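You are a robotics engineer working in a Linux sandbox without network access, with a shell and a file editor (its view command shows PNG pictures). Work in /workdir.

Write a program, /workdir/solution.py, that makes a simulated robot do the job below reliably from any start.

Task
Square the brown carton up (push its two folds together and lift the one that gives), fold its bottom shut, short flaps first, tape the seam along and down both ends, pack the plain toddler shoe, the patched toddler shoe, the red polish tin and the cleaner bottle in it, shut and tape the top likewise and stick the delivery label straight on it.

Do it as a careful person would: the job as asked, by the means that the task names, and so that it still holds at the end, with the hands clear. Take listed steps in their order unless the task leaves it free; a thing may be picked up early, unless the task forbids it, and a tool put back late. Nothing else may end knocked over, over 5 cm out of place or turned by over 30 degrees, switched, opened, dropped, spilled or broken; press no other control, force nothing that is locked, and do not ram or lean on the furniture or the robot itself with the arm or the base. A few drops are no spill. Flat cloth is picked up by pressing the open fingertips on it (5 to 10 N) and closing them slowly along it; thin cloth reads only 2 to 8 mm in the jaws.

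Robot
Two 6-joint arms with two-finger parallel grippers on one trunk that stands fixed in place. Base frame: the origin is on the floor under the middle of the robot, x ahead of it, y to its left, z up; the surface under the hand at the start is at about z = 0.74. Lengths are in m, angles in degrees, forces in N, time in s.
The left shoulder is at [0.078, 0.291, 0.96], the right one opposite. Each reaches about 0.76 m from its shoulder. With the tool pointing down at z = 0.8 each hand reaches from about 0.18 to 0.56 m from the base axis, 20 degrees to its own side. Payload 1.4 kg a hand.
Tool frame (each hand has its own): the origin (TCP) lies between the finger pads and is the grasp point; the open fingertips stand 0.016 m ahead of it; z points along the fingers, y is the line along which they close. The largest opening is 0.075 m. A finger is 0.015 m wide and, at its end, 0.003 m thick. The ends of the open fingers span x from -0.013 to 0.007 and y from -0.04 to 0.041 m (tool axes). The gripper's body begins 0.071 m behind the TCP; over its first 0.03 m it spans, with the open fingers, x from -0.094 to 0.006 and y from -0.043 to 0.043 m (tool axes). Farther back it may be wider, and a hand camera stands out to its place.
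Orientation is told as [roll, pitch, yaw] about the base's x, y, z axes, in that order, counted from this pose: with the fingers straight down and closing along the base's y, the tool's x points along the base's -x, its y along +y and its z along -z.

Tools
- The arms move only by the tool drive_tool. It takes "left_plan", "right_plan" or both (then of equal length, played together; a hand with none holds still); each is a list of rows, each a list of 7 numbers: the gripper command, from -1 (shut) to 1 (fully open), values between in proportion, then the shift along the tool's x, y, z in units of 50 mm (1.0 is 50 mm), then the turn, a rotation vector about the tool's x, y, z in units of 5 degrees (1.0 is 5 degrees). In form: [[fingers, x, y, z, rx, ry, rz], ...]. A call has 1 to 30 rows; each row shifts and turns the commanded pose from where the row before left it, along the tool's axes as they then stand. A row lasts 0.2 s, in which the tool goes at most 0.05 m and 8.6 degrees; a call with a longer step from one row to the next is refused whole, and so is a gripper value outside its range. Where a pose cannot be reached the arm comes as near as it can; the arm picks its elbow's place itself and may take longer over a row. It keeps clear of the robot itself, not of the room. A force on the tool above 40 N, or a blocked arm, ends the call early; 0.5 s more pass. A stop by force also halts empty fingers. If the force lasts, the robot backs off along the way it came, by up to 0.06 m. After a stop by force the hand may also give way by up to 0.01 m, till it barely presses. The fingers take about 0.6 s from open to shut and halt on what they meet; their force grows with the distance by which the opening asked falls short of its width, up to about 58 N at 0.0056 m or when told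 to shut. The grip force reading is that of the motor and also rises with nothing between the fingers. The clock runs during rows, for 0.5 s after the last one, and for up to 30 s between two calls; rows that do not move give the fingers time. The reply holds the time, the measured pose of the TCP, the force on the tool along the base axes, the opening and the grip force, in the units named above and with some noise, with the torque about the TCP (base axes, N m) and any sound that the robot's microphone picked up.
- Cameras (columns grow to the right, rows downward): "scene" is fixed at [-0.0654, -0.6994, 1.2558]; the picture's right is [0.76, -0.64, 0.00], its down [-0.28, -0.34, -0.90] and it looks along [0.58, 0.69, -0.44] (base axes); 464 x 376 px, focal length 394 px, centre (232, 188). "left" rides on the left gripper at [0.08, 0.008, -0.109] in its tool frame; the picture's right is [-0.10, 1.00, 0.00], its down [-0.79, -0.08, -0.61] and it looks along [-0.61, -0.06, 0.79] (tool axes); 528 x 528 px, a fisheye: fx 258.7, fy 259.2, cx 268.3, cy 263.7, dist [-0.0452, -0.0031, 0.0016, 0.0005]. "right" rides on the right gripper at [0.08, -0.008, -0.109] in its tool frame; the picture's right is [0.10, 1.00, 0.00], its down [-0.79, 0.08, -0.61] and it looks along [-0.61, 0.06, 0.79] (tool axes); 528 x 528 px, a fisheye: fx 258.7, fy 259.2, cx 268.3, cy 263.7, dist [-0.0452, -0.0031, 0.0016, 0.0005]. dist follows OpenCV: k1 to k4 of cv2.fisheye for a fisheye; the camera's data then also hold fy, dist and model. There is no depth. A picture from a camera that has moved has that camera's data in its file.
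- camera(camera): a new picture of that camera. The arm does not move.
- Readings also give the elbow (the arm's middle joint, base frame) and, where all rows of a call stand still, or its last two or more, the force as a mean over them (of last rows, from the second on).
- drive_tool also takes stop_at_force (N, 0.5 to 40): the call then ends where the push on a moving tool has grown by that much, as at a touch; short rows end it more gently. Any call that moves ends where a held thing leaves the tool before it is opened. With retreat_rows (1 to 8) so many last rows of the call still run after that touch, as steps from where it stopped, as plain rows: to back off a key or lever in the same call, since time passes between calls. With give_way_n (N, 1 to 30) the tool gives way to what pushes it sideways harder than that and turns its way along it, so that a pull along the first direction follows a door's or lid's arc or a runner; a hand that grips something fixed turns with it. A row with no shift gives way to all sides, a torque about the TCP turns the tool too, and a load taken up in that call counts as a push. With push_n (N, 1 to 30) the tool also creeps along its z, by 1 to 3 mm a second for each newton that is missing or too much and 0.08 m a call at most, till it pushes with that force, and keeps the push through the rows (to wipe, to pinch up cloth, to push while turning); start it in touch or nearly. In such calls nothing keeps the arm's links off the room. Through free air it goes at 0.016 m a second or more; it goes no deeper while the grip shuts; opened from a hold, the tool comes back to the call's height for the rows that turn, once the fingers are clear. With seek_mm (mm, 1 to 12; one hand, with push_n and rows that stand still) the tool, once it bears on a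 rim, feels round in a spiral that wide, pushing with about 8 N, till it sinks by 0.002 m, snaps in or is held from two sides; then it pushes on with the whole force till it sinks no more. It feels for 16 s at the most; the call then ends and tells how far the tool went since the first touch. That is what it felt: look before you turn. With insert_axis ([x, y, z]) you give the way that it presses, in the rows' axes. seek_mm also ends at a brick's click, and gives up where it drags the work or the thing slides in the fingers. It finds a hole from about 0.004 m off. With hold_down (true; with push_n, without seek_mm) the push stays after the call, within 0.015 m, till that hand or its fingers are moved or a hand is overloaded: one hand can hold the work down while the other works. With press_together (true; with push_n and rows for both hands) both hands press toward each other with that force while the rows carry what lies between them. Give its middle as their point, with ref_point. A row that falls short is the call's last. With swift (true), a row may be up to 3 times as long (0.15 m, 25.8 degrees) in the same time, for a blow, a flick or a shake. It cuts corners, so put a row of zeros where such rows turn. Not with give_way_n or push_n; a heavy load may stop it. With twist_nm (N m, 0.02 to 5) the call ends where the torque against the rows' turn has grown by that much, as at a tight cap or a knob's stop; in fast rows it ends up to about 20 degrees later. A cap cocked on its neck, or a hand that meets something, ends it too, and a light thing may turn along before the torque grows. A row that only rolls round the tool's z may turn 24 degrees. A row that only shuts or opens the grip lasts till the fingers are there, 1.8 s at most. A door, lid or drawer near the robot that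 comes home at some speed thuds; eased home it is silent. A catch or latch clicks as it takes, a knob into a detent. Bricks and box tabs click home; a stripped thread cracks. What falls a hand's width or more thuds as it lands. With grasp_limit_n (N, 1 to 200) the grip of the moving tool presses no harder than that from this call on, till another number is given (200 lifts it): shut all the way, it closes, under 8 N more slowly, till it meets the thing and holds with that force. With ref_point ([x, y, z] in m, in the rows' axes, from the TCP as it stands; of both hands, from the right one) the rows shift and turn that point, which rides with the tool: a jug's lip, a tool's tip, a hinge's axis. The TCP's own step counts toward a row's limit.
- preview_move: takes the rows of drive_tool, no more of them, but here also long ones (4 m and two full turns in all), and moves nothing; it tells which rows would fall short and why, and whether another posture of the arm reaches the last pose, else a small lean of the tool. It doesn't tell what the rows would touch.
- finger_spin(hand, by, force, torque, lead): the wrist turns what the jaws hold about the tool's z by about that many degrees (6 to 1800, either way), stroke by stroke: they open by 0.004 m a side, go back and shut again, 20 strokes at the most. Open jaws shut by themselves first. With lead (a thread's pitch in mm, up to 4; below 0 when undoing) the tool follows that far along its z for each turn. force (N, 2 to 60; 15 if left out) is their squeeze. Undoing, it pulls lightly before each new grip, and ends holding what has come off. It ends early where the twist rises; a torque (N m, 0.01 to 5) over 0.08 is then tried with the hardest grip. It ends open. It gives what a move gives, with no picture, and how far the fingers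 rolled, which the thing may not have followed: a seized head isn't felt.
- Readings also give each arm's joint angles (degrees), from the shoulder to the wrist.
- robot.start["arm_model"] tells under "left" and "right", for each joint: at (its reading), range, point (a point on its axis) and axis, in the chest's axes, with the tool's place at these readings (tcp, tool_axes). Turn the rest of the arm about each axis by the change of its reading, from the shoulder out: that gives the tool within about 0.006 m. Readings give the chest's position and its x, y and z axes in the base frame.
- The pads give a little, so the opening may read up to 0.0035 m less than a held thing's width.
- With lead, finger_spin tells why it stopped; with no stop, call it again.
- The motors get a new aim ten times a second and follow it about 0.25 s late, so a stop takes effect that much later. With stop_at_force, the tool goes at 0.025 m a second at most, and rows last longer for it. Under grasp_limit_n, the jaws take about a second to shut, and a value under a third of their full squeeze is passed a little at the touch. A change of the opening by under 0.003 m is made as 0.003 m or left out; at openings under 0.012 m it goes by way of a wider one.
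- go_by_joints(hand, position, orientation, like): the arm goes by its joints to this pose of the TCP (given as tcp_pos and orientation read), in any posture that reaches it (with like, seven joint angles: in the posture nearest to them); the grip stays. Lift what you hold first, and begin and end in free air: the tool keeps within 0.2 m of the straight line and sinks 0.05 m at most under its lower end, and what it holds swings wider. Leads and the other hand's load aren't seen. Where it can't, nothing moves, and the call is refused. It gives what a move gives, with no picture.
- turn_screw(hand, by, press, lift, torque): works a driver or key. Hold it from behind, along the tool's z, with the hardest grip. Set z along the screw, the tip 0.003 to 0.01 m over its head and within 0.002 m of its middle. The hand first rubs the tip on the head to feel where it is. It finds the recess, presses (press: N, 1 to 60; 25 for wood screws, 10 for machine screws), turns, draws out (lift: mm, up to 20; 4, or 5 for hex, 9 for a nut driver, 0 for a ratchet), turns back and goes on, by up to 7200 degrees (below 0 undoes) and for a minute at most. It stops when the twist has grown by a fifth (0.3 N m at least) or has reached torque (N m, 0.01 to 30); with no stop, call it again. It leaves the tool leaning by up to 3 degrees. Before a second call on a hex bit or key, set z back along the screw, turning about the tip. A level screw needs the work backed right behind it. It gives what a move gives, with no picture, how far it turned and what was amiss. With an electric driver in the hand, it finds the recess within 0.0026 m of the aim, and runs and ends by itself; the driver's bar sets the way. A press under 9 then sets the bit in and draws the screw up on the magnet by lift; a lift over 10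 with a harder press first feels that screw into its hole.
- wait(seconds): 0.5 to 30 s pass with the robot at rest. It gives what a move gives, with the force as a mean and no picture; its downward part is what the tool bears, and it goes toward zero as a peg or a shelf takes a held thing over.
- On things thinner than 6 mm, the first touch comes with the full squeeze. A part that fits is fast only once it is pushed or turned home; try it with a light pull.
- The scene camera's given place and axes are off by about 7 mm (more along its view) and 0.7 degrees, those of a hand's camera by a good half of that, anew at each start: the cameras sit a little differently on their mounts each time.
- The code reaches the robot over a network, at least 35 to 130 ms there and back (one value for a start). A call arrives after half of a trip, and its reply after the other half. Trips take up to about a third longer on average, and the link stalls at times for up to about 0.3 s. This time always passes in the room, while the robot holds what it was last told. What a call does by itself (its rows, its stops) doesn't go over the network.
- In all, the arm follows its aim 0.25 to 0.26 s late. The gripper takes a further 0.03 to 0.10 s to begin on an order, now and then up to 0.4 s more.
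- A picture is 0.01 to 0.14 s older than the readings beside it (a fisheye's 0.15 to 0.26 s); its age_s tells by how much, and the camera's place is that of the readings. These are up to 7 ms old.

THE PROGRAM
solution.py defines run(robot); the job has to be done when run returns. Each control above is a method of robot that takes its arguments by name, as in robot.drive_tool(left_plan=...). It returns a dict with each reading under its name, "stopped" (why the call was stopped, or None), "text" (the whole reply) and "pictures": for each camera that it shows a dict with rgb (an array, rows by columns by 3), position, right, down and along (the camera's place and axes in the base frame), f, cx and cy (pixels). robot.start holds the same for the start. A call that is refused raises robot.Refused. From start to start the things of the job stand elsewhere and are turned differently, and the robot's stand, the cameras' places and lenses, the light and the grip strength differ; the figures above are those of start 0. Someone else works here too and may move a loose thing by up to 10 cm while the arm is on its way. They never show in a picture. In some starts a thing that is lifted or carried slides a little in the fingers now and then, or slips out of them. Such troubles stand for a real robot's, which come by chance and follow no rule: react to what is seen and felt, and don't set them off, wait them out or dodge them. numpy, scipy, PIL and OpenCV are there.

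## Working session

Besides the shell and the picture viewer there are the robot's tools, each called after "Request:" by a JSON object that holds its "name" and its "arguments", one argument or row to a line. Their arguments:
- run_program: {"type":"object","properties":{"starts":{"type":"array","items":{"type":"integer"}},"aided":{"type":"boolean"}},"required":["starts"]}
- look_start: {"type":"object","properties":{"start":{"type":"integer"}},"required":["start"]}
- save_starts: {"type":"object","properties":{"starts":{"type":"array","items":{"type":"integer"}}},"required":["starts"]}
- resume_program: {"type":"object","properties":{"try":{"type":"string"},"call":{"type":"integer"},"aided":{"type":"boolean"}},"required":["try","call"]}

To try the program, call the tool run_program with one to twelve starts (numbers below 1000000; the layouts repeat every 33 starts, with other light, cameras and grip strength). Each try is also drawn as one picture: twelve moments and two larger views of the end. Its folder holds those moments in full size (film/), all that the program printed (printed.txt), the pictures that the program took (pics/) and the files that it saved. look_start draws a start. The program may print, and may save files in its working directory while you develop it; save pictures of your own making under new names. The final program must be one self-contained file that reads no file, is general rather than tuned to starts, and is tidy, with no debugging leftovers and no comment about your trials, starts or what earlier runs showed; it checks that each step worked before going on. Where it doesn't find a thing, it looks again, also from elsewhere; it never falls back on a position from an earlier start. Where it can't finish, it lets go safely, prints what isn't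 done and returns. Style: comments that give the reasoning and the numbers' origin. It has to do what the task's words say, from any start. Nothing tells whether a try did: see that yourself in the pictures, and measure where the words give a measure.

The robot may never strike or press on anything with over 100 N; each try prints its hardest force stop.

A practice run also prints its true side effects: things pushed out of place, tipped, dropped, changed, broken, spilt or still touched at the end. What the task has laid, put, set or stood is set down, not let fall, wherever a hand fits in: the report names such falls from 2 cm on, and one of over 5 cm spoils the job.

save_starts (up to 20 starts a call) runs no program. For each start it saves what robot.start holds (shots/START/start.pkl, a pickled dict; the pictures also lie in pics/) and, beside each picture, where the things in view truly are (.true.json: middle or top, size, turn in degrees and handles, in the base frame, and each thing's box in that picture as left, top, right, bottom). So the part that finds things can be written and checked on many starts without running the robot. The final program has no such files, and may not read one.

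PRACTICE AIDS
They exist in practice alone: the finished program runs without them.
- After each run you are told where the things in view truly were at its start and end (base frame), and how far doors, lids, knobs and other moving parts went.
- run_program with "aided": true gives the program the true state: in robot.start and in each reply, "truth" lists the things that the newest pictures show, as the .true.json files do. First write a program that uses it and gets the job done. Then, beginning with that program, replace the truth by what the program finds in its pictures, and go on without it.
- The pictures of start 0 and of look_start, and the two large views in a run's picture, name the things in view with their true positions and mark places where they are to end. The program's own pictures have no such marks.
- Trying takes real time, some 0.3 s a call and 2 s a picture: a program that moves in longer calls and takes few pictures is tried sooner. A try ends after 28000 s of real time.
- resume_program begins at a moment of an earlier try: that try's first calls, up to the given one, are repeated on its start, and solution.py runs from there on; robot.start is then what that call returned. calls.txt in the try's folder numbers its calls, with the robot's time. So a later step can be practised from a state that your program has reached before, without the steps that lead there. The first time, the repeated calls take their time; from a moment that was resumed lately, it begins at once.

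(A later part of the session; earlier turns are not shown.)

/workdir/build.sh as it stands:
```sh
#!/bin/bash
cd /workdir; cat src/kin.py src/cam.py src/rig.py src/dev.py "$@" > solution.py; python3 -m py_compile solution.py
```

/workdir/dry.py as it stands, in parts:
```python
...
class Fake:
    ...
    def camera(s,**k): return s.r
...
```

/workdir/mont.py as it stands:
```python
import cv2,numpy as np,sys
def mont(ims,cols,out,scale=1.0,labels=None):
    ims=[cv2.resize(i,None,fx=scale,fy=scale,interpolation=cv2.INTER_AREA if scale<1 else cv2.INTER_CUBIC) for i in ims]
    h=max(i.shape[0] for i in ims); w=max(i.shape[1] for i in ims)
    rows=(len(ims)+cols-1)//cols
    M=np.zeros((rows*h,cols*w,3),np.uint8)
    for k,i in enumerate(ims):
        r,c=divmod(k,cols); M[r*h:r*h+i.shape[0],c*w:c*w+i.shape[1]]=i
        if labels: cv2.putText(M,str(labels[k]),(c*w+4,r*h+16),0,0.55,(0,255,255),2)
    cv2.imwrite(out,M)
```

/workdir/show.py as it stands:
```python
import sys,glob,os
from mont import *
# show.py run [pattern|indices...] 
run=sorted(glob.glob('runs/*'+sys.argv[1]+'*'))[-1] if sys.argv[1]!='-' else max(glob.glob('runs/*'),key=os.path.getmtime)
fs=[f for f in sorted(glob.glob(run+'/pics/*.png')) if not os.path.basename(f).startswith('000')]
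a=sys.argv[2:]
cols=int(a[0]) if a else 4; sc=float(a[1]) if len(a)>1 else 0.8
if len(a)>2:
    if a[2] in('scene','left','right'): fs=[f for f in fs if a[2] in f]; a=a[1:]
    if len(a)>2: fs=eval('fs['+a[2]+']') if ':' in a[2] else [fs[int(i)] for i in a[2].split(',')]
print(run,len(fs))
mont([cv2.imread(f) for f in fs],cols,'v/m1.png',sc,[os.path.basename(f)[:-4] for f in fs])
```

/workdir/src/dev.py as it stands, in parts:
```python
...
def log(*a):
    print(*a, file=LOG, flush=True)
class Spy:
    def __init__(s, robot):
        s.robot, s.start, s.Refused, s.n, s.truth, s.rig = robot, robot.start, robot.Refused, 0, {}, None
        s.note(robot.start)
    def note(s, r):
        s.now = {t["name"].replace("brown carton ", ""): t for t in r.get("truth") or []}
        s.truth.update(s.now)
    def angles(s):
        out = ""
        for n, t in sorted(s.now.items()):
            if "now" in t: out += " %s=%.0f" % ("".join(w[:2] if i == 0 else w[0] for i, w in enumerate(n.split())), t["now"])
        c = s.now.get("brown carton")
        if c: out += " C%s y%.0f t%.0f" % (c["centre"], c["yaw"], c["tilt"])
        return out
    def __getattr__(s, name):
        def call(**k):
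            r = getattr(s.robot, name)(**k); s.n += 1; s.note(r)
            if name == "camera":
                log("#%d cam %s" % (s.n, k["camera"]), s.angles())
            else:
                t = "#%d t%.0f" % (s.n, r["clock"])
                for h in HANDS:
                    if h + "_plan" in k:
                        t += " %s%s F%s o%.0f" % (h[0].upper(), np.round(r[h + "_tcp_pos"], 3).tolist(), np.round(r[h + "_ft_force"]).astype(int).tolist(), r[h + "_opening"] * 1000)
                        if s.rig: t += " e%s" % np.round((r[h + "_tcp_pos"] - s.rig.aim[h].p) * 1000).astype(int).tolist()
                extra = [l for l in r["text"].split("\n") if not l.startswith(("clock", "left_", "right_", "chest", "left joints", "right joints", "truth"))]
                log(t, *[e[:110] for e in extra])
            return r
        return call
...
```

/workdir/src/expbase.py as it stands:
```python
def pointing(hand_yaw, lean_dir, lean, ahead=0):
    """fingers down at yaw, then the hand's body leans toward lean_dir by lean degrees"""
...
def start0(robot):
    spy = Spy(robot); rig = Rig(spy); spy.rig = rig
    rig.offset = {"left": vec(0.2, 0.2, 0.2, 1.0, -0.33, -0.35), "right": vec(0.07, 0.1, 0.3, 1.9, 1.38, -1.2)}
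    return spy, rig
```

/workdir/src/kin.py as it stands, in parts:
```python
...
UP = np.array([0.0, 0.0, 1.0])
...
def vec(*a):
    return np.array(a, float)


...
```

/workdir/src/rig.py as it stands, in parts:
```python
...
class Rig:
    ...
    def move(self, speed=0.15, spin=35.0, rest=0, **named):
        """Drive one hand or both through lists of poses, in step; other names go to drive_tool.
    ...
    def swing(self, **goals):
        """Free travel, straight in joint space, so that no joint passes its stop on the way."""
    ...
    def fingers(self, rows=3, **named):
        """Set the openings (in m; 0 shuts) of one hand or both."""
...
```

```bash
cd /workdir; cat $(ls -dt runs/* | head -1)/log.txt; python3 show.py - 4 0.8 3:
```

```text
#1 t2 L[0.295, 0.16, 1.003] F[-1, 0, 0] o0 e[0, 0, 0] R[0.26, -0.085, 1.004] F[-1, 0, -1] o0 e[0, 0, 0]
#2 t4 L[0.483, 0.01, 0.881] F[-5, 3, -1] o0 e[-1, 2, 4] R[0.45, -0.445, 0.877] F[2, -1, 0] o0 e[-1, 1, 0]
#3 t6 L[0.483, 0.004, 0.769] F[-4, 3, 2] o0 e[-2, -1, 2] R[0.453, -0.444, 0.769] F[0, -2, 2] o0 e[1, 0, 2]
#4 t7 L[0.482, -0.002, 0.76] F[-5, 4, 3] o0 e[-2, -1, 2] R[0.454, -0.437, 0.76] F[0, 1, 2] o0 e[1, 1, 2]
#5 cam scene  babf=0 batf=0 baw=178 frbf=0 lebf=0 letf=0 lew=2 ribf=-0 riw=2
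#6 cam left  babf=0 batf=0 baw=178 lebf=0 letf=0 lew=2 ribf=-0 riw=2 C[0.475, -0.133, 0.742] y-95 t0
#7 cam right  babf=0 batf=0 baw=178 lebf=0 letf=0 lew=2 ribf=-0 riw=2 C[0.475, -0.133, 0.742] y-95 t0
#8 t8 L[0.481, -0.004, 0.76] F[-5, 7, 4] o0 e[-2, 5, 2] R[0.453, -0.434, 0.758] F[4, -6, 4] o0 e[0, -4, 1]
 babf=0 batf=0 baw=178 lebf=0 letf=0 lew=2 ribf=-0 riw=2 C[0.475, -0.133, 0.742] y-95 t0
#9 t9 L[0.481, -0.004, 0.76] F[-4, 7, 4] o0 e[-2, 9, 2] R[0.453, -0.434, 0.758] F[2, -6, 5] o0 e[0, -8, 1]
 babf=0 batf=0 baw=178 lebf=0 letf=0 lew=2 ribf=-0 riw=2 C[0.475, -0.133, 0.742] y-95 t0
#10 t9 L[0.481, -0.006, 0.76] F[-4, 6, 5] o0 e[-2, 11, 2] R[0.453, -0.433, 0.758] F[1, -7, 7] o0 e[0, -11, 0]
 babf=0 batf=0 baw=178 lebf=0 letf=0 lew=2 ribf=-0 riw=2 C[0.475, -0.133, 0.742] y-95 t0
#11 cam scene  babf=0 batf=0 baw=178 lebf=0 letf=0 lew=2 ribf=-0 riw=2 C[0.475, -0.133, 0.742] y-95 t0
#12 t10 L[0.481, -0.005, 0.76] F[-6, 7, 7] o0 e[-2, 11, 2] R[0.454, -0.425, 0.764] F[-4, 2, 2] o0 e[0, -2, 0]
4  batf=0 baw=178 frbf=0 lebf=0 letf=0 lew=2 ribf=-0 riw=2 C[0.476, -0.124, 0.742] y-95 t0
#13 t11 L[0.481, -0.005, 0.76] F[2, 0, 6] o0 e[-2, 12, 2] R[0.454, -0.424, 0.773] F[2, -2, 0] o0 e[1, 0, 0]
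7  batf=0 baw=178 frbf=0 lebf=0 letf=0 lew=2 ribf=-0 riw=2 C[0.476, -0.122, 0.742] y-95 t0
#14 t12 L[0.481, -0.004, 0.76] F[3, 1, 7] o0 e[-1, 12, 2] R[0.453, -0.423, 0.781] F[-5, 3, 2] o0 e[0, 0, 1]
10  batf=0 baw=178 frbf=0 lebf=0 letf=0 lew=2 ribf=-0 riw=2 C[0.476, -0.122, 0.742] y-95 t0
#15 cam scene  batf=0 baw=178 frbf=0 lebf=0 letf=0 lew=2 ribf=-0 riw=2 C[0.476, -0.122, 0.742] y-95 t0
#16 t13 L[0.482, -0.004, 0.76] F[-6, 7, 7] o0 e[-1, 12, 1] R[0.453, -0.422, 0.794] F[-4, 3, 1] o0 e[0, 0, 0]
15  batf=0 baw=178 frbf=0 lebf=0 letf=0 lew=2 ribf=-0 riw=2 C[0.476, -0.122, 0.742] y-95 t0
#17 t14 L[0.482, -0.004, 0.76] F[2, 3, 9] o0 e[-1, 12, 2] R[0.454, -0.419, 0.808] F[-5, 4, 1] o0 e[1, 0, 1]
20  batf=0 baw=178 frbf=0 lebf=0 letf=0 lew=2 ribf=-0 riw=2 C[0.476, -0.122, 0.742] y-95 t0
#18 t16 L[0.482, -0.002, 0.76] F[1, 2, 10] o0 e[-1, 12, 2] R[0.455, -0.406, 0.828] F[0, -2, -2] o0 e[1, -1, -4]
30  batf=0 baw=178 frbf=0 lebf=0 letf=0 lew=2 ribf=-0 riw=2 C[0.476, -0.122, 0.742] y-95 t0
#19 cam scene  batf=0 baw=178 frbf=0 lebf=0 letf=0 lew=2 ribf=-0 riw=2 C[0.476, -0.122, 0.742] y-95 t0
#20 t17 L[0.481, -0.001, 0.76] F[1, 5, 11] o0 e[-2, 12, 2] R[0.456, -0.38, 0.864] F[4, -3, 0] o0 e[0, -1, -2]
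45  babf=0 batf=0 baw=178 frbf=0 lebf=0 letf=0 lew=2 ribf=-0 riw=2 C[0.476, -0.122, 0.742] y-95 t0
#21 t19 L[0.482, 0.0, 0.759] F[1, 8, 15] o0 e[-2, 12, 1] R[0.46, -0.346, 0.891] F[2, -1, -2] o0 e[1, 0, -3]
60  babf=0 batf=0 baw=178 frbf=0 lebf=0 letf=0 lew=2 ribf=-0 riw=2 C[0.476, -0.122, 0.742] y-95 t0
#22 cam scene  batf=0 baw=178 frbf=0 lebf=0 letf=0 lew=2 ribf=-0 ritf=-0 riw=2 C[0.476, -0.122, 0.742] y-95 t0
#23 t21 L[0.481, 0.002, 0.758] F[-2, 11, 16] o0 e[-2, 12, 1] R[0.462, -0.307, 0.911] F[4, -3, -1] o0 e[0, 0, -1]
75  babf=0 batf=0 baw=178 frbf=0 lebf=0 letf=0 lew=2 ritf=-0 riw=2 C[0.476, -0.122, 0.742] y-95 t0
#24 t23 L[0.481, 0.003, 0.757] F[-2, 14, 18] o0 e[-2, 12, 1] R[0.465, -0.264, 0.92] F[3, -1, 0] o0 e[0, 0, 0]
90  babf=0 batf=0 baw=178 frbf=0 lebf=0 letf=0 lew=2 ritf=-0 riw=2 C[0.476, -0.122, 0.742] y-95 t0
#25 cam scene  babf=0 batf=0 baw=178 frbf=0 lebf=0 letf=0 lew=2 ribf=-0 ritf=-0 riw=2 C[0.476, -0.122, 0.742] y-95 t0
#26 cam right  babf=0 batf=0 baw=178 frbf=0 frtf=0 lebf=0 letf=0 lew=2 riw=2 C[0.476, -0.122, 0.742] y-95 t0
#27 cam left  babf=0 batf=0 baw=178 frbf=0 frtf=0 lebf=0 letf=0 lew=2 riw=2 C[0.476, -0.122, 0.742] y-95 t0
runs/010_start0 7
```

```bash
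cd /workdir; python3 - <<'E'
s=open('/workdir/src/dev.py').read()
s=s.replace('''            if "now" in t: out''','''            if "now" in t and (abs(t["now"]) > 1 and n != "back wall"): out''')
s=s.replace('''                log(t, *[e[:110] for e in extra])''','''                log(t, *[e[:110] for e in extra], s.angles() if s.verbose else "")''').replace("class Spy:","class Spy:\n    verbose = True")
open('/workdir/src/dev.py','w').write(s)
E
cat > src/exp.py <<'E'
def run(robot):
    spy, rig = start0(robot)
    yaw = -95.0; e = vec(math.cos(math.radians(yaw)), math.sin(math.radians(yaw)), 0)  # left fold -> right fold
    mid = vec(0.475, -0.133, 0.74); A = mid - 0.12 * e; B = mid + 0.12 * e; C = B + 0.17 * e
    RL = pointing(-5, -e, 5, 15); RR = pointing(-5, e, 17, 5)
    rig.fingers(left=0, right=0)
    rig.swing(left=tip(A - 0.02 * e + 0.08 * UP, RL), right=tip(C + 0.02 * e + 0.12 * UP, RR))
    rig.move(left=tip(A - 0.008 * e + 0.02 * UP, RL), right=tip(C + 0.012 * e + 0.02 * UP, RR))
    rig.move(speed=0.03, left=tip(A - 0.008 * e - 0.003 * UP, RL), right=tip(C + 0.012 * e + 0.004 * UP, RR))
    spy.camera(camera="left"); spy.camera(camera="right")
    for d in (0.0, 0.005, 0.01, 0.015, 0.02, 0.025):
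        rig.move(speed=0.03, left=tip(A + (d - 0.008) * e - 0.003 * UP, RL), right=tip(C - d * e + 0.004 * UP, RR))
    spy.camera(camera="scene"); spy.camera(camera="left"); spy.camera(camera="right")
    for a in (4, 7, 10, 15, 20, 30, 45, 60, 75, 90):
        d = e * math.cos(math.radians(a)) + UP * math.sin(math.radians(a)); n = UP * math.cos(math.radians(a)) - e * math.sin(math.radians(a))
        over = np.interp(a, [10, 45], [0.025, 0.005])
        rig.move(speed=0.04, right=tip(B + 0.166 * d - 0.004 * n - over * e, pointing(-5, e, min(17 + a, 40), 5)), left=tip(A + (over - 0.008) * e - 0.003 * UP, pointing(-5, -e, 5 + a / 3, 15)))
        if a in (10, 30, 60, 90): spy.camera(camera="scene")
    spy.camera(camera="right"); spy.camera(camera="left")
E
./build.sh src/expbase.py src/exp.py; python3 dry.py 2>&1 | tail -3
```

```text
dry ok 20
```

Request:
{"name": "run_program", "arguments": {
  "starts": [0],
  "aided": true
}}

```text
start 0: the program ran to its end; ended at 26 s after 31 calls; force stops 0; side effects: parcel right is still touched; parcel left is still touched; picture: runs/011_start0/film.png
truly, at the start (base frame, m): plain toddler shoe middle [0.385, 0.166, 0.761], turned -88.0 degrees; brown carton inside top [0.426, -0.129, 0.828], turned -95.0 degrees; patched toddler shoe middle [0.385, 0.074, 0.761], turned -91.0 degrees; red polish tin middle [0.431, 0.267, 0.752], turned 167.0 degrees; cleaner bottle middle [0.687, 0.007, 0.784], turned 69.0 degrees; delivery label middle [0.565, 0.185, 0.815], turned -90.0 degrees; brown carton left bottom flap middle [0.384, -0.089, 0.749], turned to 0.0 degrees (shut 90.0, open 0.0); brown carton front bottom flap middle [0.377, -0.124, 0.742], turned to 0.0 degrees (shut 90.0,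 open 0.0); brown carton left wall middle [0.479, -0.098, 0.749], turned to 2.0 degrees (shut 90.0, open 0.0); brown carton back bottom flap middle [0.361, -0.293, 0.752], turned to 0.0 degrees (shut 90.0, open 0.0); brown carton right bottom flap middle [0.362, -0.328, 0.745], turned to -0.0 degrees (shut 90.0, open 0.0); label feeder middle [0.591, 0.185, 0.777], turned -90.0 degrees; brown carton back wall middle [0.459, -0.302, 0.752], turned to 178.0 degrees (shut 90.0, open 0.0); brown carton left top flap middle [0.573, -0.107, 0.749], turned to 0.0 degrees (shut 90.0, open 0.0); brown carton right wall middle [0.456, -0.337, 0.745], turned to 2.0 degrees (shut 90.0, open 0.0); brown carton front top flap middle [0.574, -0.142, 0.742], turned to 0.0 degrees (shut 90.0, open 0.0)
truly, at the end (base frame, m): brown carton middle [0.479, -0.116, 0.761], turned -94.0 degrees; plain toddler shoe middle [0.385, 0.166, 0.761], turned -88.0 degrees; brown carton inside top [0.429, -0.1, 0.846], turned -94.0 degrees; patched toddler shoe middle [0.385, 0.074, 0.761], turned -91.0 degrees; delivery label middle [0.565, 0.185, 0.815], turned -90.0 degrees; brown carton right wall middle [0.468, -0.247, 0.865], turned to 74.4 degrees (shut 90.0, open 0.0); brown carton left wall middle [0.485, -0.006, 0.831], turned to 74.4 degrees (shut 90.0, open 0.0); brown carton right top flap middle [0.563, -0.253, 0.866], turned to -0.1 degrees (shut 90.0, open 0.0); brown carton right bottom flap middle [0.373, -0.24, 0.863], turned to -0.0 degrees (shut 90.0, open 0.0); brown carton left bottom flap middle [0.39, 0.0, 0.829], turned to 0.0 degrees (shut 90.0, open 0.0); brown carton left top flap middle [0.579, -0.012, 0.832], turned to 0.0 degrees (shut 90.0, open 0.0); brown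 carton back wall middle [0.474, -0.137, 0.934], turned to 105.6 degrees (shut 90.0, open 0.0); brown carton back top flap middle [0.573, -0.143, 0.936], turned to 0.0 degrees (shut 90.0, open 0.0); brown carton back bottom flap middle [0.376, -0.13, 0.932], turned to 0.0 degrees (shut 90.0, open 0.0); brown carton front bottom flap middle [0.38, -0.11, 0.759], turned to -0.0 degrees (shut 90.0, open 0.0); label feeder middle [0.591, 0.185, 0.777], turned -90.0 degrees
truly, parts that move: brown carton left bottom flap turns from 90 (shut) to 0 (open) degrees: 0 at the start, 0 to 0 on the way, 0 at the end; brown carton front bottom flap turns from 90 (shut) to 0 (open) degrees: 0 at the start, 0 to 0 on the way, -0 at the end; brown carton left wall turns from 90 (shut) to 0 (open) degrees: 2 at the start, 2 to 74.4 on the way, 74.4 at the end; brown carton back bottom flap turns from 90 (shut) to 0 (open) degrees: 0 at the start, 0 to 0 on the way, 0 at the end; brown carton right bottom flap turns from 90 (shut) to 0 (open) degrees: -0 at the start, -0 to -0 on the way, -0 at the end; brown carton back wall turns from 90 (shut) to 0 (open) degrees: 178 at the start, 105.6 to 178 on the way, 105.6 at the end; brown carton left top flap turns from 90 (shut) to 0 (open) degrees: 0 at the start, 0 to 0 on the way, 0 at the end; brown carton right wall turns from 90 (shut) to 0 (open) degrees: 2 at the start, 2 to 74.4 on the way, 74.4 at the end
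```

```bash
cd /workdir; cat $(ls -dt runs/* | head -1)/log.txt; python3 show.py - 4 0.8 3:
```

```text
#1 t2 L[0.295, 0.16, 1.003] F[-1, 0, 0] o0 e[0, 0, 0] R[0.26, -0.085, 1.004] F[-1, 0, -1] o0 e[0, 0, 0]  lew=2 riw=2
#2 t4 L[0.486, 0.009, 0.842] F[1, -1, 1] o0 e[0, 2, 4] R[0.452, -0.444, 0.876] F[-6, 4, -1] o0 e[-1, 2, 0]  lew=2 riw=2
#3 t6 L[0.484, -0.006, 0.78] F[0, 1, 1] o0 e[-1, -1, 3] R[0.455, -0.439, 0.778] F[1, 0, 2] o0 e[1, -1, 2]  lew=2 riw=2
#4 t7 L[0.484, -0.005, 0.76] F[-1, 1, 6] o0 e[-1, 0, 5] R[0.453, -0.438, 0.762] F[-2, 2, 2] o0 e[-1, 0, 1]  lew=2 riw=2
#5 cam left  lew=2 riw=2 C[0.475, -0.133, 0.742] y-95 t0
#6 cam right  lew=2 riw=2 C[0.475, -0.133, 0.742] y-95 t0
#7 t8 L[0.484, -0.005, 0.76] F[0, 1, 5] o0 e[-1, 0, 5] R[0.453, -0.426, 0.758] F[4, -3, -1] o0 e[-1, 0, -2]  lew=2 riw=2 C[0.475, -0.128, 0.742] y-95 t0
#8 t9 L[0.483, -0.007, 0.759] F[-5, 6, 6] o0 e[-1, 3, 5] R[0.454, -0.422, 0.758] F[5, -4, -1] o0 e[-1, -1, -2]  lew=2 riw=2 C[0.476, -0.124, 0.742] y-95 t0
#9 t10 L[0.483, -0.008, 0.76] F[-6, 6, 6] o0 e[-1, 7, 5] R[0.454, -0.42, 0.758] F[3, -4, 1] o0 e[-1, -4, -2]  lew=2 riw=2 C[0.476, -0.123, 0.742] y-95 t0
#10 t11 L[0.483, -0.009, 0.759] F[-6, 9, 8] o0 e[-1, 11, 5] R[0.454, -0.419, 0.758] F[3, -5, 0] o0 e[-2, -8, -3]  lew=2 riw=2 C[0.476, -0.123, 0.742] y-95 t0
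#11 t11 L[0.483, -0.01, 0.759] F[-4, 9, 8] o0 e[-1, 15, 4] R[0.455, -0.418, 0.758] F[2, -8, 2] o0 e[-2, -12, -2]  lew=2 riw=2 C[0.476, -0.123, 0.742] y-95 t0
#12 t12 L[0.482, -0.01, 0.759] F[-5, 11, 8] o0 e[0, 20, 4] R[0.454, -0.417, 0.758] F[0, -8, 3] o0 e[-2, -16, -3]  lew=2 riw=2 C[0.476, -0.123, 0.742] y-95 t0
#13 cam scene  lew=2 riw=2 C[0.476, -0.123, 0.742] y-95 t0
#14 cam left  lew=2 riw=2 C[0.476, -0.123, 0.742] y-95 t0
#15 cam right  lew=2 riw=2 C[0.476, -0.123, 0.742] y-95 t0
#16 t13 L[0.482, -0.01, 0.759] F[4, 2, 12] o0 e[0, 20, 5] R[0.458, -0.418, 0.76] F[2, -7, 0] o0 e[1, -20, -4]  lew=2 riw=2 C[0.477, -0.123, 0.742] y-94 t0
#17 t14 L[0.483, -0.009, 0.759] F[-4, 9, 10] o0 e[0, 20, 4] R[0.46, -0.418, 0.766] F[-4, -5, 0] o0 e[3, -20, -6]  lew=2 riw=2 C[0.478, -0.123, 0.744] y-94 t1
#18 t15 L[0.483, -0.009, 0.759] F[3, 2, 13] o0 e[0, 20, 4] R[0.461, -0.419, 0.773] F[-4, -4, 0] o0 e[4, -21, -7]  lew=2 riw=2 C[0.478, -0.123, 0.746] y-94 t2
#19 cam scene  lew=2 riw=2 C[0.478, -0.123, 0.746] y-94 t2
#20 t16 L[0.483, -0.008, 0.759] F[1, 4, 11] o0 e[0, 18, 4] R[0.46, -0.419, 0.786] F[-5, -4, 2] o0 e[3, -20, -8]  lew=2 riw=2 C[0.478, -0.122, 0.75] y-94 t4
#21 t17 L[0.483, -0.007, 0.759] F[3, 4, 13] o0 e[0, 15, 4] R[0.46, -0.419, 0.797] F[-4, -4, 1] o0 e[4, -19, -10]  lew=2 riw=2 C[0.478, -0.122, 0.754] y-94 t6
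#22 t18 L[0.483, -0.005, 0.759] F[1, 4, 12] o0 e[-1, 10, 4] R[0.46, -0.416, 0.82] F[-4, -5, 1] o0 e[3, -21, -13]  lew=2 riw=2 C[0.478, -0.121, 0.761] y-94 t9
#23 cam scene  lew=2 riw=2 C[0.478, -0.121, 0.761] y-94 t9
#24 t20 L[0.484, -0.002, 0.759] F[4, 3, 10] o0 e[-1, 4, 5] R[0.466, -0.406, 0.853] F[0, -14, 1] o0 e[8, -29, -16]  lew=2 riw=2 C[0.48, -0.118, 0.77] y-93 t13
#25 t22 L[0.484, -0.001, 0.758] F[-2, 6, 10] o0 e[-1, 4, 4] R[0.474, -0.394, 0.876] F[1, -24, 5] o0 e[14, -51, -20]  lew=2 riw=2 C[0.483, -0.116, 0.777] y-92 t17
#26 cam scene  lew=2 riw=2 C[0.483, -0.116, 0.777] y-92 t17
#27 t24 L[0.484, 0.002, 0.758] F[2, 7, 10] o0 e[-1, 5, 4] R[0.488, -0.382, 0.888] F[2, -33, 9] o0 e[25, -79, -26]  lew=2 riw=2 C[0.487, -0.113, 0.78] y-90 t19
#28 t26 L[0.484, 0.006, 0.756] F[0, 10, 13] o0 e[-1, 8, 4] R[0.467, -0.265, 0.917] F[0, -3, 0] o0 e[0, -6, -5]  lew=74 riw=74 C[0.479, -0.116, 0.761] y-94 t8
#29 cam scene  lew=74 riw=74 C[0.479, -0.116, 0.761] y-94 t8
#30 cam right  lew=74 riw=74 C[0.479, -0.116, 0.761] y-94 t8
#31 cam left  lew=74 riw=74 C[0.479, -0.116, 0.761] y-94 t8
runs/011_start0 8
```

```bash
cd /workdir; ls; cat src/rig.py; cat src/exp.py; cat src/expbase.py; cat src/dev.py; ls runs
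```

```text
__pycache__
ba0.py
ba1.py
ba2.py
build.sh
dry.py
dumptrue.py
mont.py
pics
runs
shape.py
shots
show.py
solution.py
src
start0
v
vlib.py


class Trouble(Exception):
    """A step did not work out."""


class Pose:
    """A place and axes in the base frame."""

    def __init__(self, p, r=np.eye(3)):
        self.p, self.r = np.array(p, float), np.array(r, float)

    def __matmul__(self, other):
        return Pose(self.at(other.p), self.r @ other.r)

    def at(self, local):
        return np.asarray(local, float) @ self.r.T + self.p

    def local(self, points):
        return (np.asarray(points, float) - self.p) @ self.r

    def inverse(self):
        return Pose(-self.r.T @ self.p, self.r.T)

    def shifted(self, by):
        return Pose(self.p + by, self.r)

    def toward(self, other, share):
        turn = Rotation.from_rotvec(np.radians(turn_between(self.r, other.r)) * share).as_matrix()
        return Pose(self.p + (other.p - self.p) * share, self.r @ turn)


def tool_pose(hand, q):
    points, r = arm_frames(hand, q)
    return Pose(points[-1], r)


class Rig:
    """Moves the hands through true poses; the joints' calibrated offsets are taken out on the way."""

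    def __init__(self, robot):
        self.robot = robot
        self.reply = robot.start
        self.offset = {h: np.zeros(6) for h in HANDS}
        self.aim = {h: self.read_pose(h) for h in HANDS}
        self.grip = {h: 1.0 for h in HANDS}

    def read_pose(self, hand):
        return Pose(self.reply[hand + "_tcp_pos"], from_rpy(self.reply[hand + "_orientation"]))

    def read_joints(self, hand):
        return np.delete(self.reply[hand + "_joint angles"], 2)

    def _true(self, hand, read):
        q = joints_for(hand, read.p, read.r)
        return tool_pose(hand, (self.read_joints(hand) if q is None else q) + self.offset[hand])

    def _read(self, hand, true):
        q = joints_for(hand, true.p, true.r)
        if q is not None:
            q = q - self.offset[hand]
        if q is None or np.any(q < JOINT_LO + 0.3) or np.any(q > JOINT_HI - 0.3):
            raise Trouble(f"the {hand} hand cannot reach {np.round(true.p, 3)} {q}")
        return tool_pose(hand, q)

    def pose(self, hand):
        """Where the hand truly is."""
        return self._true(hand, self.read_pose(hand))

    def goal(self, hand):
        """Where the hand is told to be."""
        return self._true(hand, self.aim[hand])

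    def force(self, hand):
        return np.array(self.reply.get(hand + "_mean force", self.reply[hand + "_ft_force"]), float)

    def opening(self, hand):
        return self.reply[hand + "_opening"]

    def move(self, speed=0.15, spin=35.0, rest=0, **named):
        """Drive one hand or both through lists of poses, in step; other names go to drive_tool.

        Returns why the move was stopped, or None.
        """
        paths = {h: named.pop(h) for h in HANDS if h in named}
        paths = {h: [self.goal(h)] + ([p] if isinstance(p, Pose) else list(p)) for h, p in paths.items()}
        legs = max(len(p) for p in paths.values()) - 1
        for path in paths.values():
            path += [path[-1]] * (legs + 1 - len(path))
        seconds = [max(max(np.linalg.norm(p[i + 1].p - p[i].p) / speed,
                           np.linalg.norm(turn_between(p[i].r, p[i + 1].r)) / spin) for p in paths.values()) + 1e-6
                   for i in range(legs)]
        clock = np.concatenate([[0], np.cumsum(seconds)])
        count = int(clock[-1] / 0.2) + 1
        places = np.interp(np.linspace(0, clock[-1], count + 1)[1:], clock, np.arange(legs + 1))
        aims = {}
        for h, path in paths.items():
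            steps = [path[min(int(s), legs - 1)].toward(path[min(int(s), legs - 1) + 1], s - min(int(s), legs - 1))
                     for s in places]
            aims[h] = [self._read(h, s) for s in steps]
            aims[h] += [aims[h][-1]] * rest
        return self._play(aims, named)

    def _play(self, aims, options):
        total = len(next(iter(aims.values())))
        for first in range(0, total, 30):
            plans = {}
            for h, steps in aims.items():
                plans[h + "_plan"] = []
                for step in steps[first:first + 30]:
                    was = self.aim[h]
                    plans[h + "_plan"].append([self.grip[h], *(was.local(step.p) / 0.05).tolist(),
                                               *(turn_between(was.r, step.r) / 5).tolist()])
                    self.aim[h] = step
            self.reply = self.robot.drive_tool(**plans, **options)
            why = self.reply["stopped"] or ("fell short" if "short" in self.reply["text"] else None)
            if why or "push_n" in options:
                # The controller has taken the place that it got to as its new aim.
                for h in aims:
                    self.aim[h] = self.read_pose(h)
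            if why:
                return why
        return None

    def swing(self, **goals):
        """Free travel, straight in joint space, so that no joint passes its stop on the way."""
        paths = {}
        for h, goal in goals.items():
            now = self.goal(h)
            q0, q1 = joints_for(h, now.p, now.r), joints_for(h, goal.p, goal.r)
            if q1 is None:
                raise Trouble(f"the {h} hand cannot reach {np.round(goal.p, 3)}")
            paths[h] = [tool_pose(h, q0 + (q1 - q0) * s) for s in np.linspace(0, 1, 13)[1:]]
        return self.move(speed=0.21, spin=38.0, **paths)

    def fingers(self, rows=3, **named):
        """Set the openings (in m; 0 shuts) of one hand or both."""
        aims = {}
        for h in HANDS:
            if h in named:
                self.grip[h] = float(np.clip(named.pop(h) / 0.0375 - 1, -1, 1))
                aims[h] = [self.aim[h]] * rows
        return self._play(aims, named)
def run(robot):
    spy, rig = start0(robot)
    yaw = -95.0; e = vec(math.cos(math.radians(yaw)), math.sin(math.radians(yaw)), 0)  # left fold -> right fold
    mid = vec(0.475, -0.133, 0.74); A = mid - 0.12 * e; B = mid + 0.12 * e; C = B + 0.17 * e
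    RL = pointing(-5, -e, 5, 15); RR = pointing(-5, e, 17, 5)
    rig.fingers(left=0, right=0)
    rig.swing(left=tip(A - 0.02 * e + 0.08 * UP, RL), right=tip(C + 0.02 * e + 0.12 * UP, RR))
    rig.move(left=tip(A - 0.008 * e + 0.02 * UP, RL), right=tip(C + 0.012 * e + 0.02 * UP, RR))
    rig.move(speed=0.03, left=tip(A - 0.008 * e - 0.003 * UP, RL), right=tip(C + 0.012 * e + 0.004 * UP, RR))
    spy.camera(camera="left"); spy.camera(camera="right")
    for d in (0.0, 0.005, 0.01, 0.015, 0.02, 0.025):
        rig.move(speed=0.03, left=tip(A + (d - 0.008) * e - 0.003 * UP, RL), right=tip(C - d * e + 0.004 * UP, RR))
    spy.camera(camera="scene"); spy.camera(camera="left"); spy.camera(camera="right")
    for a in (4, 7, 10, 15, 20, 30, 45, 60, 75, 90):
        d = e * math.cos(math.radians(a)) + UP * math.sin(math.radians(a)); n = UP * math.cos(math.radians(a)) - e * math.sin(math.radians(a))
        over = np.interp(a, [10, 45], [0.025, 0.005])
        rig.move(speed=0.04, right=tip(B + 0.166 * d - 0.004 * n - over * e, pointing(-5, e, min(17 + a, 40), 5)), left=tip(A + (over - 0.008) * e - 0.003 * UP, pointing(-5, -e, 5 + a / 3, 15)))
        if a in (10, 30, 60, 90): spy.camera(camera="scene")
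    spy.camera(camera="right"); spy.camera(camera="left")
def pointing(hand_yaw, lean_dir, lean, ahead=0):
    """fingers down at yaw, then the hand's body leans toward lean_dir by lean degrees"""
    return rot(np.cross(UP, lean_dir), lean) @ rot_z(hand_yaw) @ rot([0, 1, 0], -ahead) @ FINGERS_DOWN
def tip(p, R): return Pose(np.array(p) - 0.016 * R[:, 2] + 0.004 * R[:, 0], R)
def start0(robot):
    spy = Spy(robot); rig = Rig(spy); spy.rig = rig
    rig.offset = {"left": vec(0.2, 0.2, 0.2, 1.0, -0.33, -0.35), "right": vec(0.07, 0.1, 0.3, 1.9, 1.38, -1.2)}
    return spy, rig


# ---- development only ----
import pickle
np.set_printoptions(precision=4, suppress=True, linewidth=200)
LOG = open("log.txt", "w")
def log(*a):
    print(*a, file=LOG, flush=True)
class Spy:
    verbose = True
    def __init__(s, robot):
        s.robot, s.start, s.Refused, s.n, s.truth, s.rig = robot, robot.start, robot.Refused, 0, {}, None
        s.note(robot.start)
    def note(s, r):
        s.now = {t["name"].replace("brown carton ", ""): t for t in r.get("truth") or []}
        s.truth.update(s.now)
    def angles(s):
        out = ""
        for n, t in sorted(s.now.items()):
            if "now" in t and (abs(t["now"]) > 1 and n != "back wall"): out += " %s=%.0f" % ("".join(w[:2] if i == 0 else w[0] for i, w in enumerate(n.split())), t["now"])
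        c = s.now.get("brown carton")
        if c: out += " C%s y%.0f t%.0f" % (c["centre"], c["yaw"], c["tilt"])
        return out
    def __getattr__(s, name):
        def call(**k):
            r = getattr(s.robot, name)(**k); s.n += 1; s.note(r)
            if name == "camera":
                log("#%d cam %s" % (s.n, k["camera"]), s.angles())
            else:
                t = "#%d t%.0f" % (s.n, r["clock"])
                for h in HANDS:
                    if h + "_plan" in k:
                        t += " %s%s F%s o%.0f" % (h[0].upper(), np.round(r[h + "_tcp_pos"], 3).tolist(), np.round(r[h + "_ft_force"]).astype(int).tolist(), r[h + "_opening"] * 1000)
                        if s.rig: t += " e%s" % np.round((r[h + "_tcp_pos"] - s.rig.aim[h].p) * 1000).astype(int).tolist()
                extra = [l for l in r["text"].split("\n") if not l.startswith(("clock", "left_", "right_", "chest", "left joints", "right joints", "truth"))]
                log(t, *[e[:110] for e in extra], s.angles() if s.verbose else "")
            return r
        return call
def save_state(name, **k):
    pickle.dump(k, open(name + ".pkl", "wb"))
002_start1
004_start0
005_start0
006_start0
006_start11
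006_start8
007_start0
008_start0
009_start0
010_start0
011_start0
```

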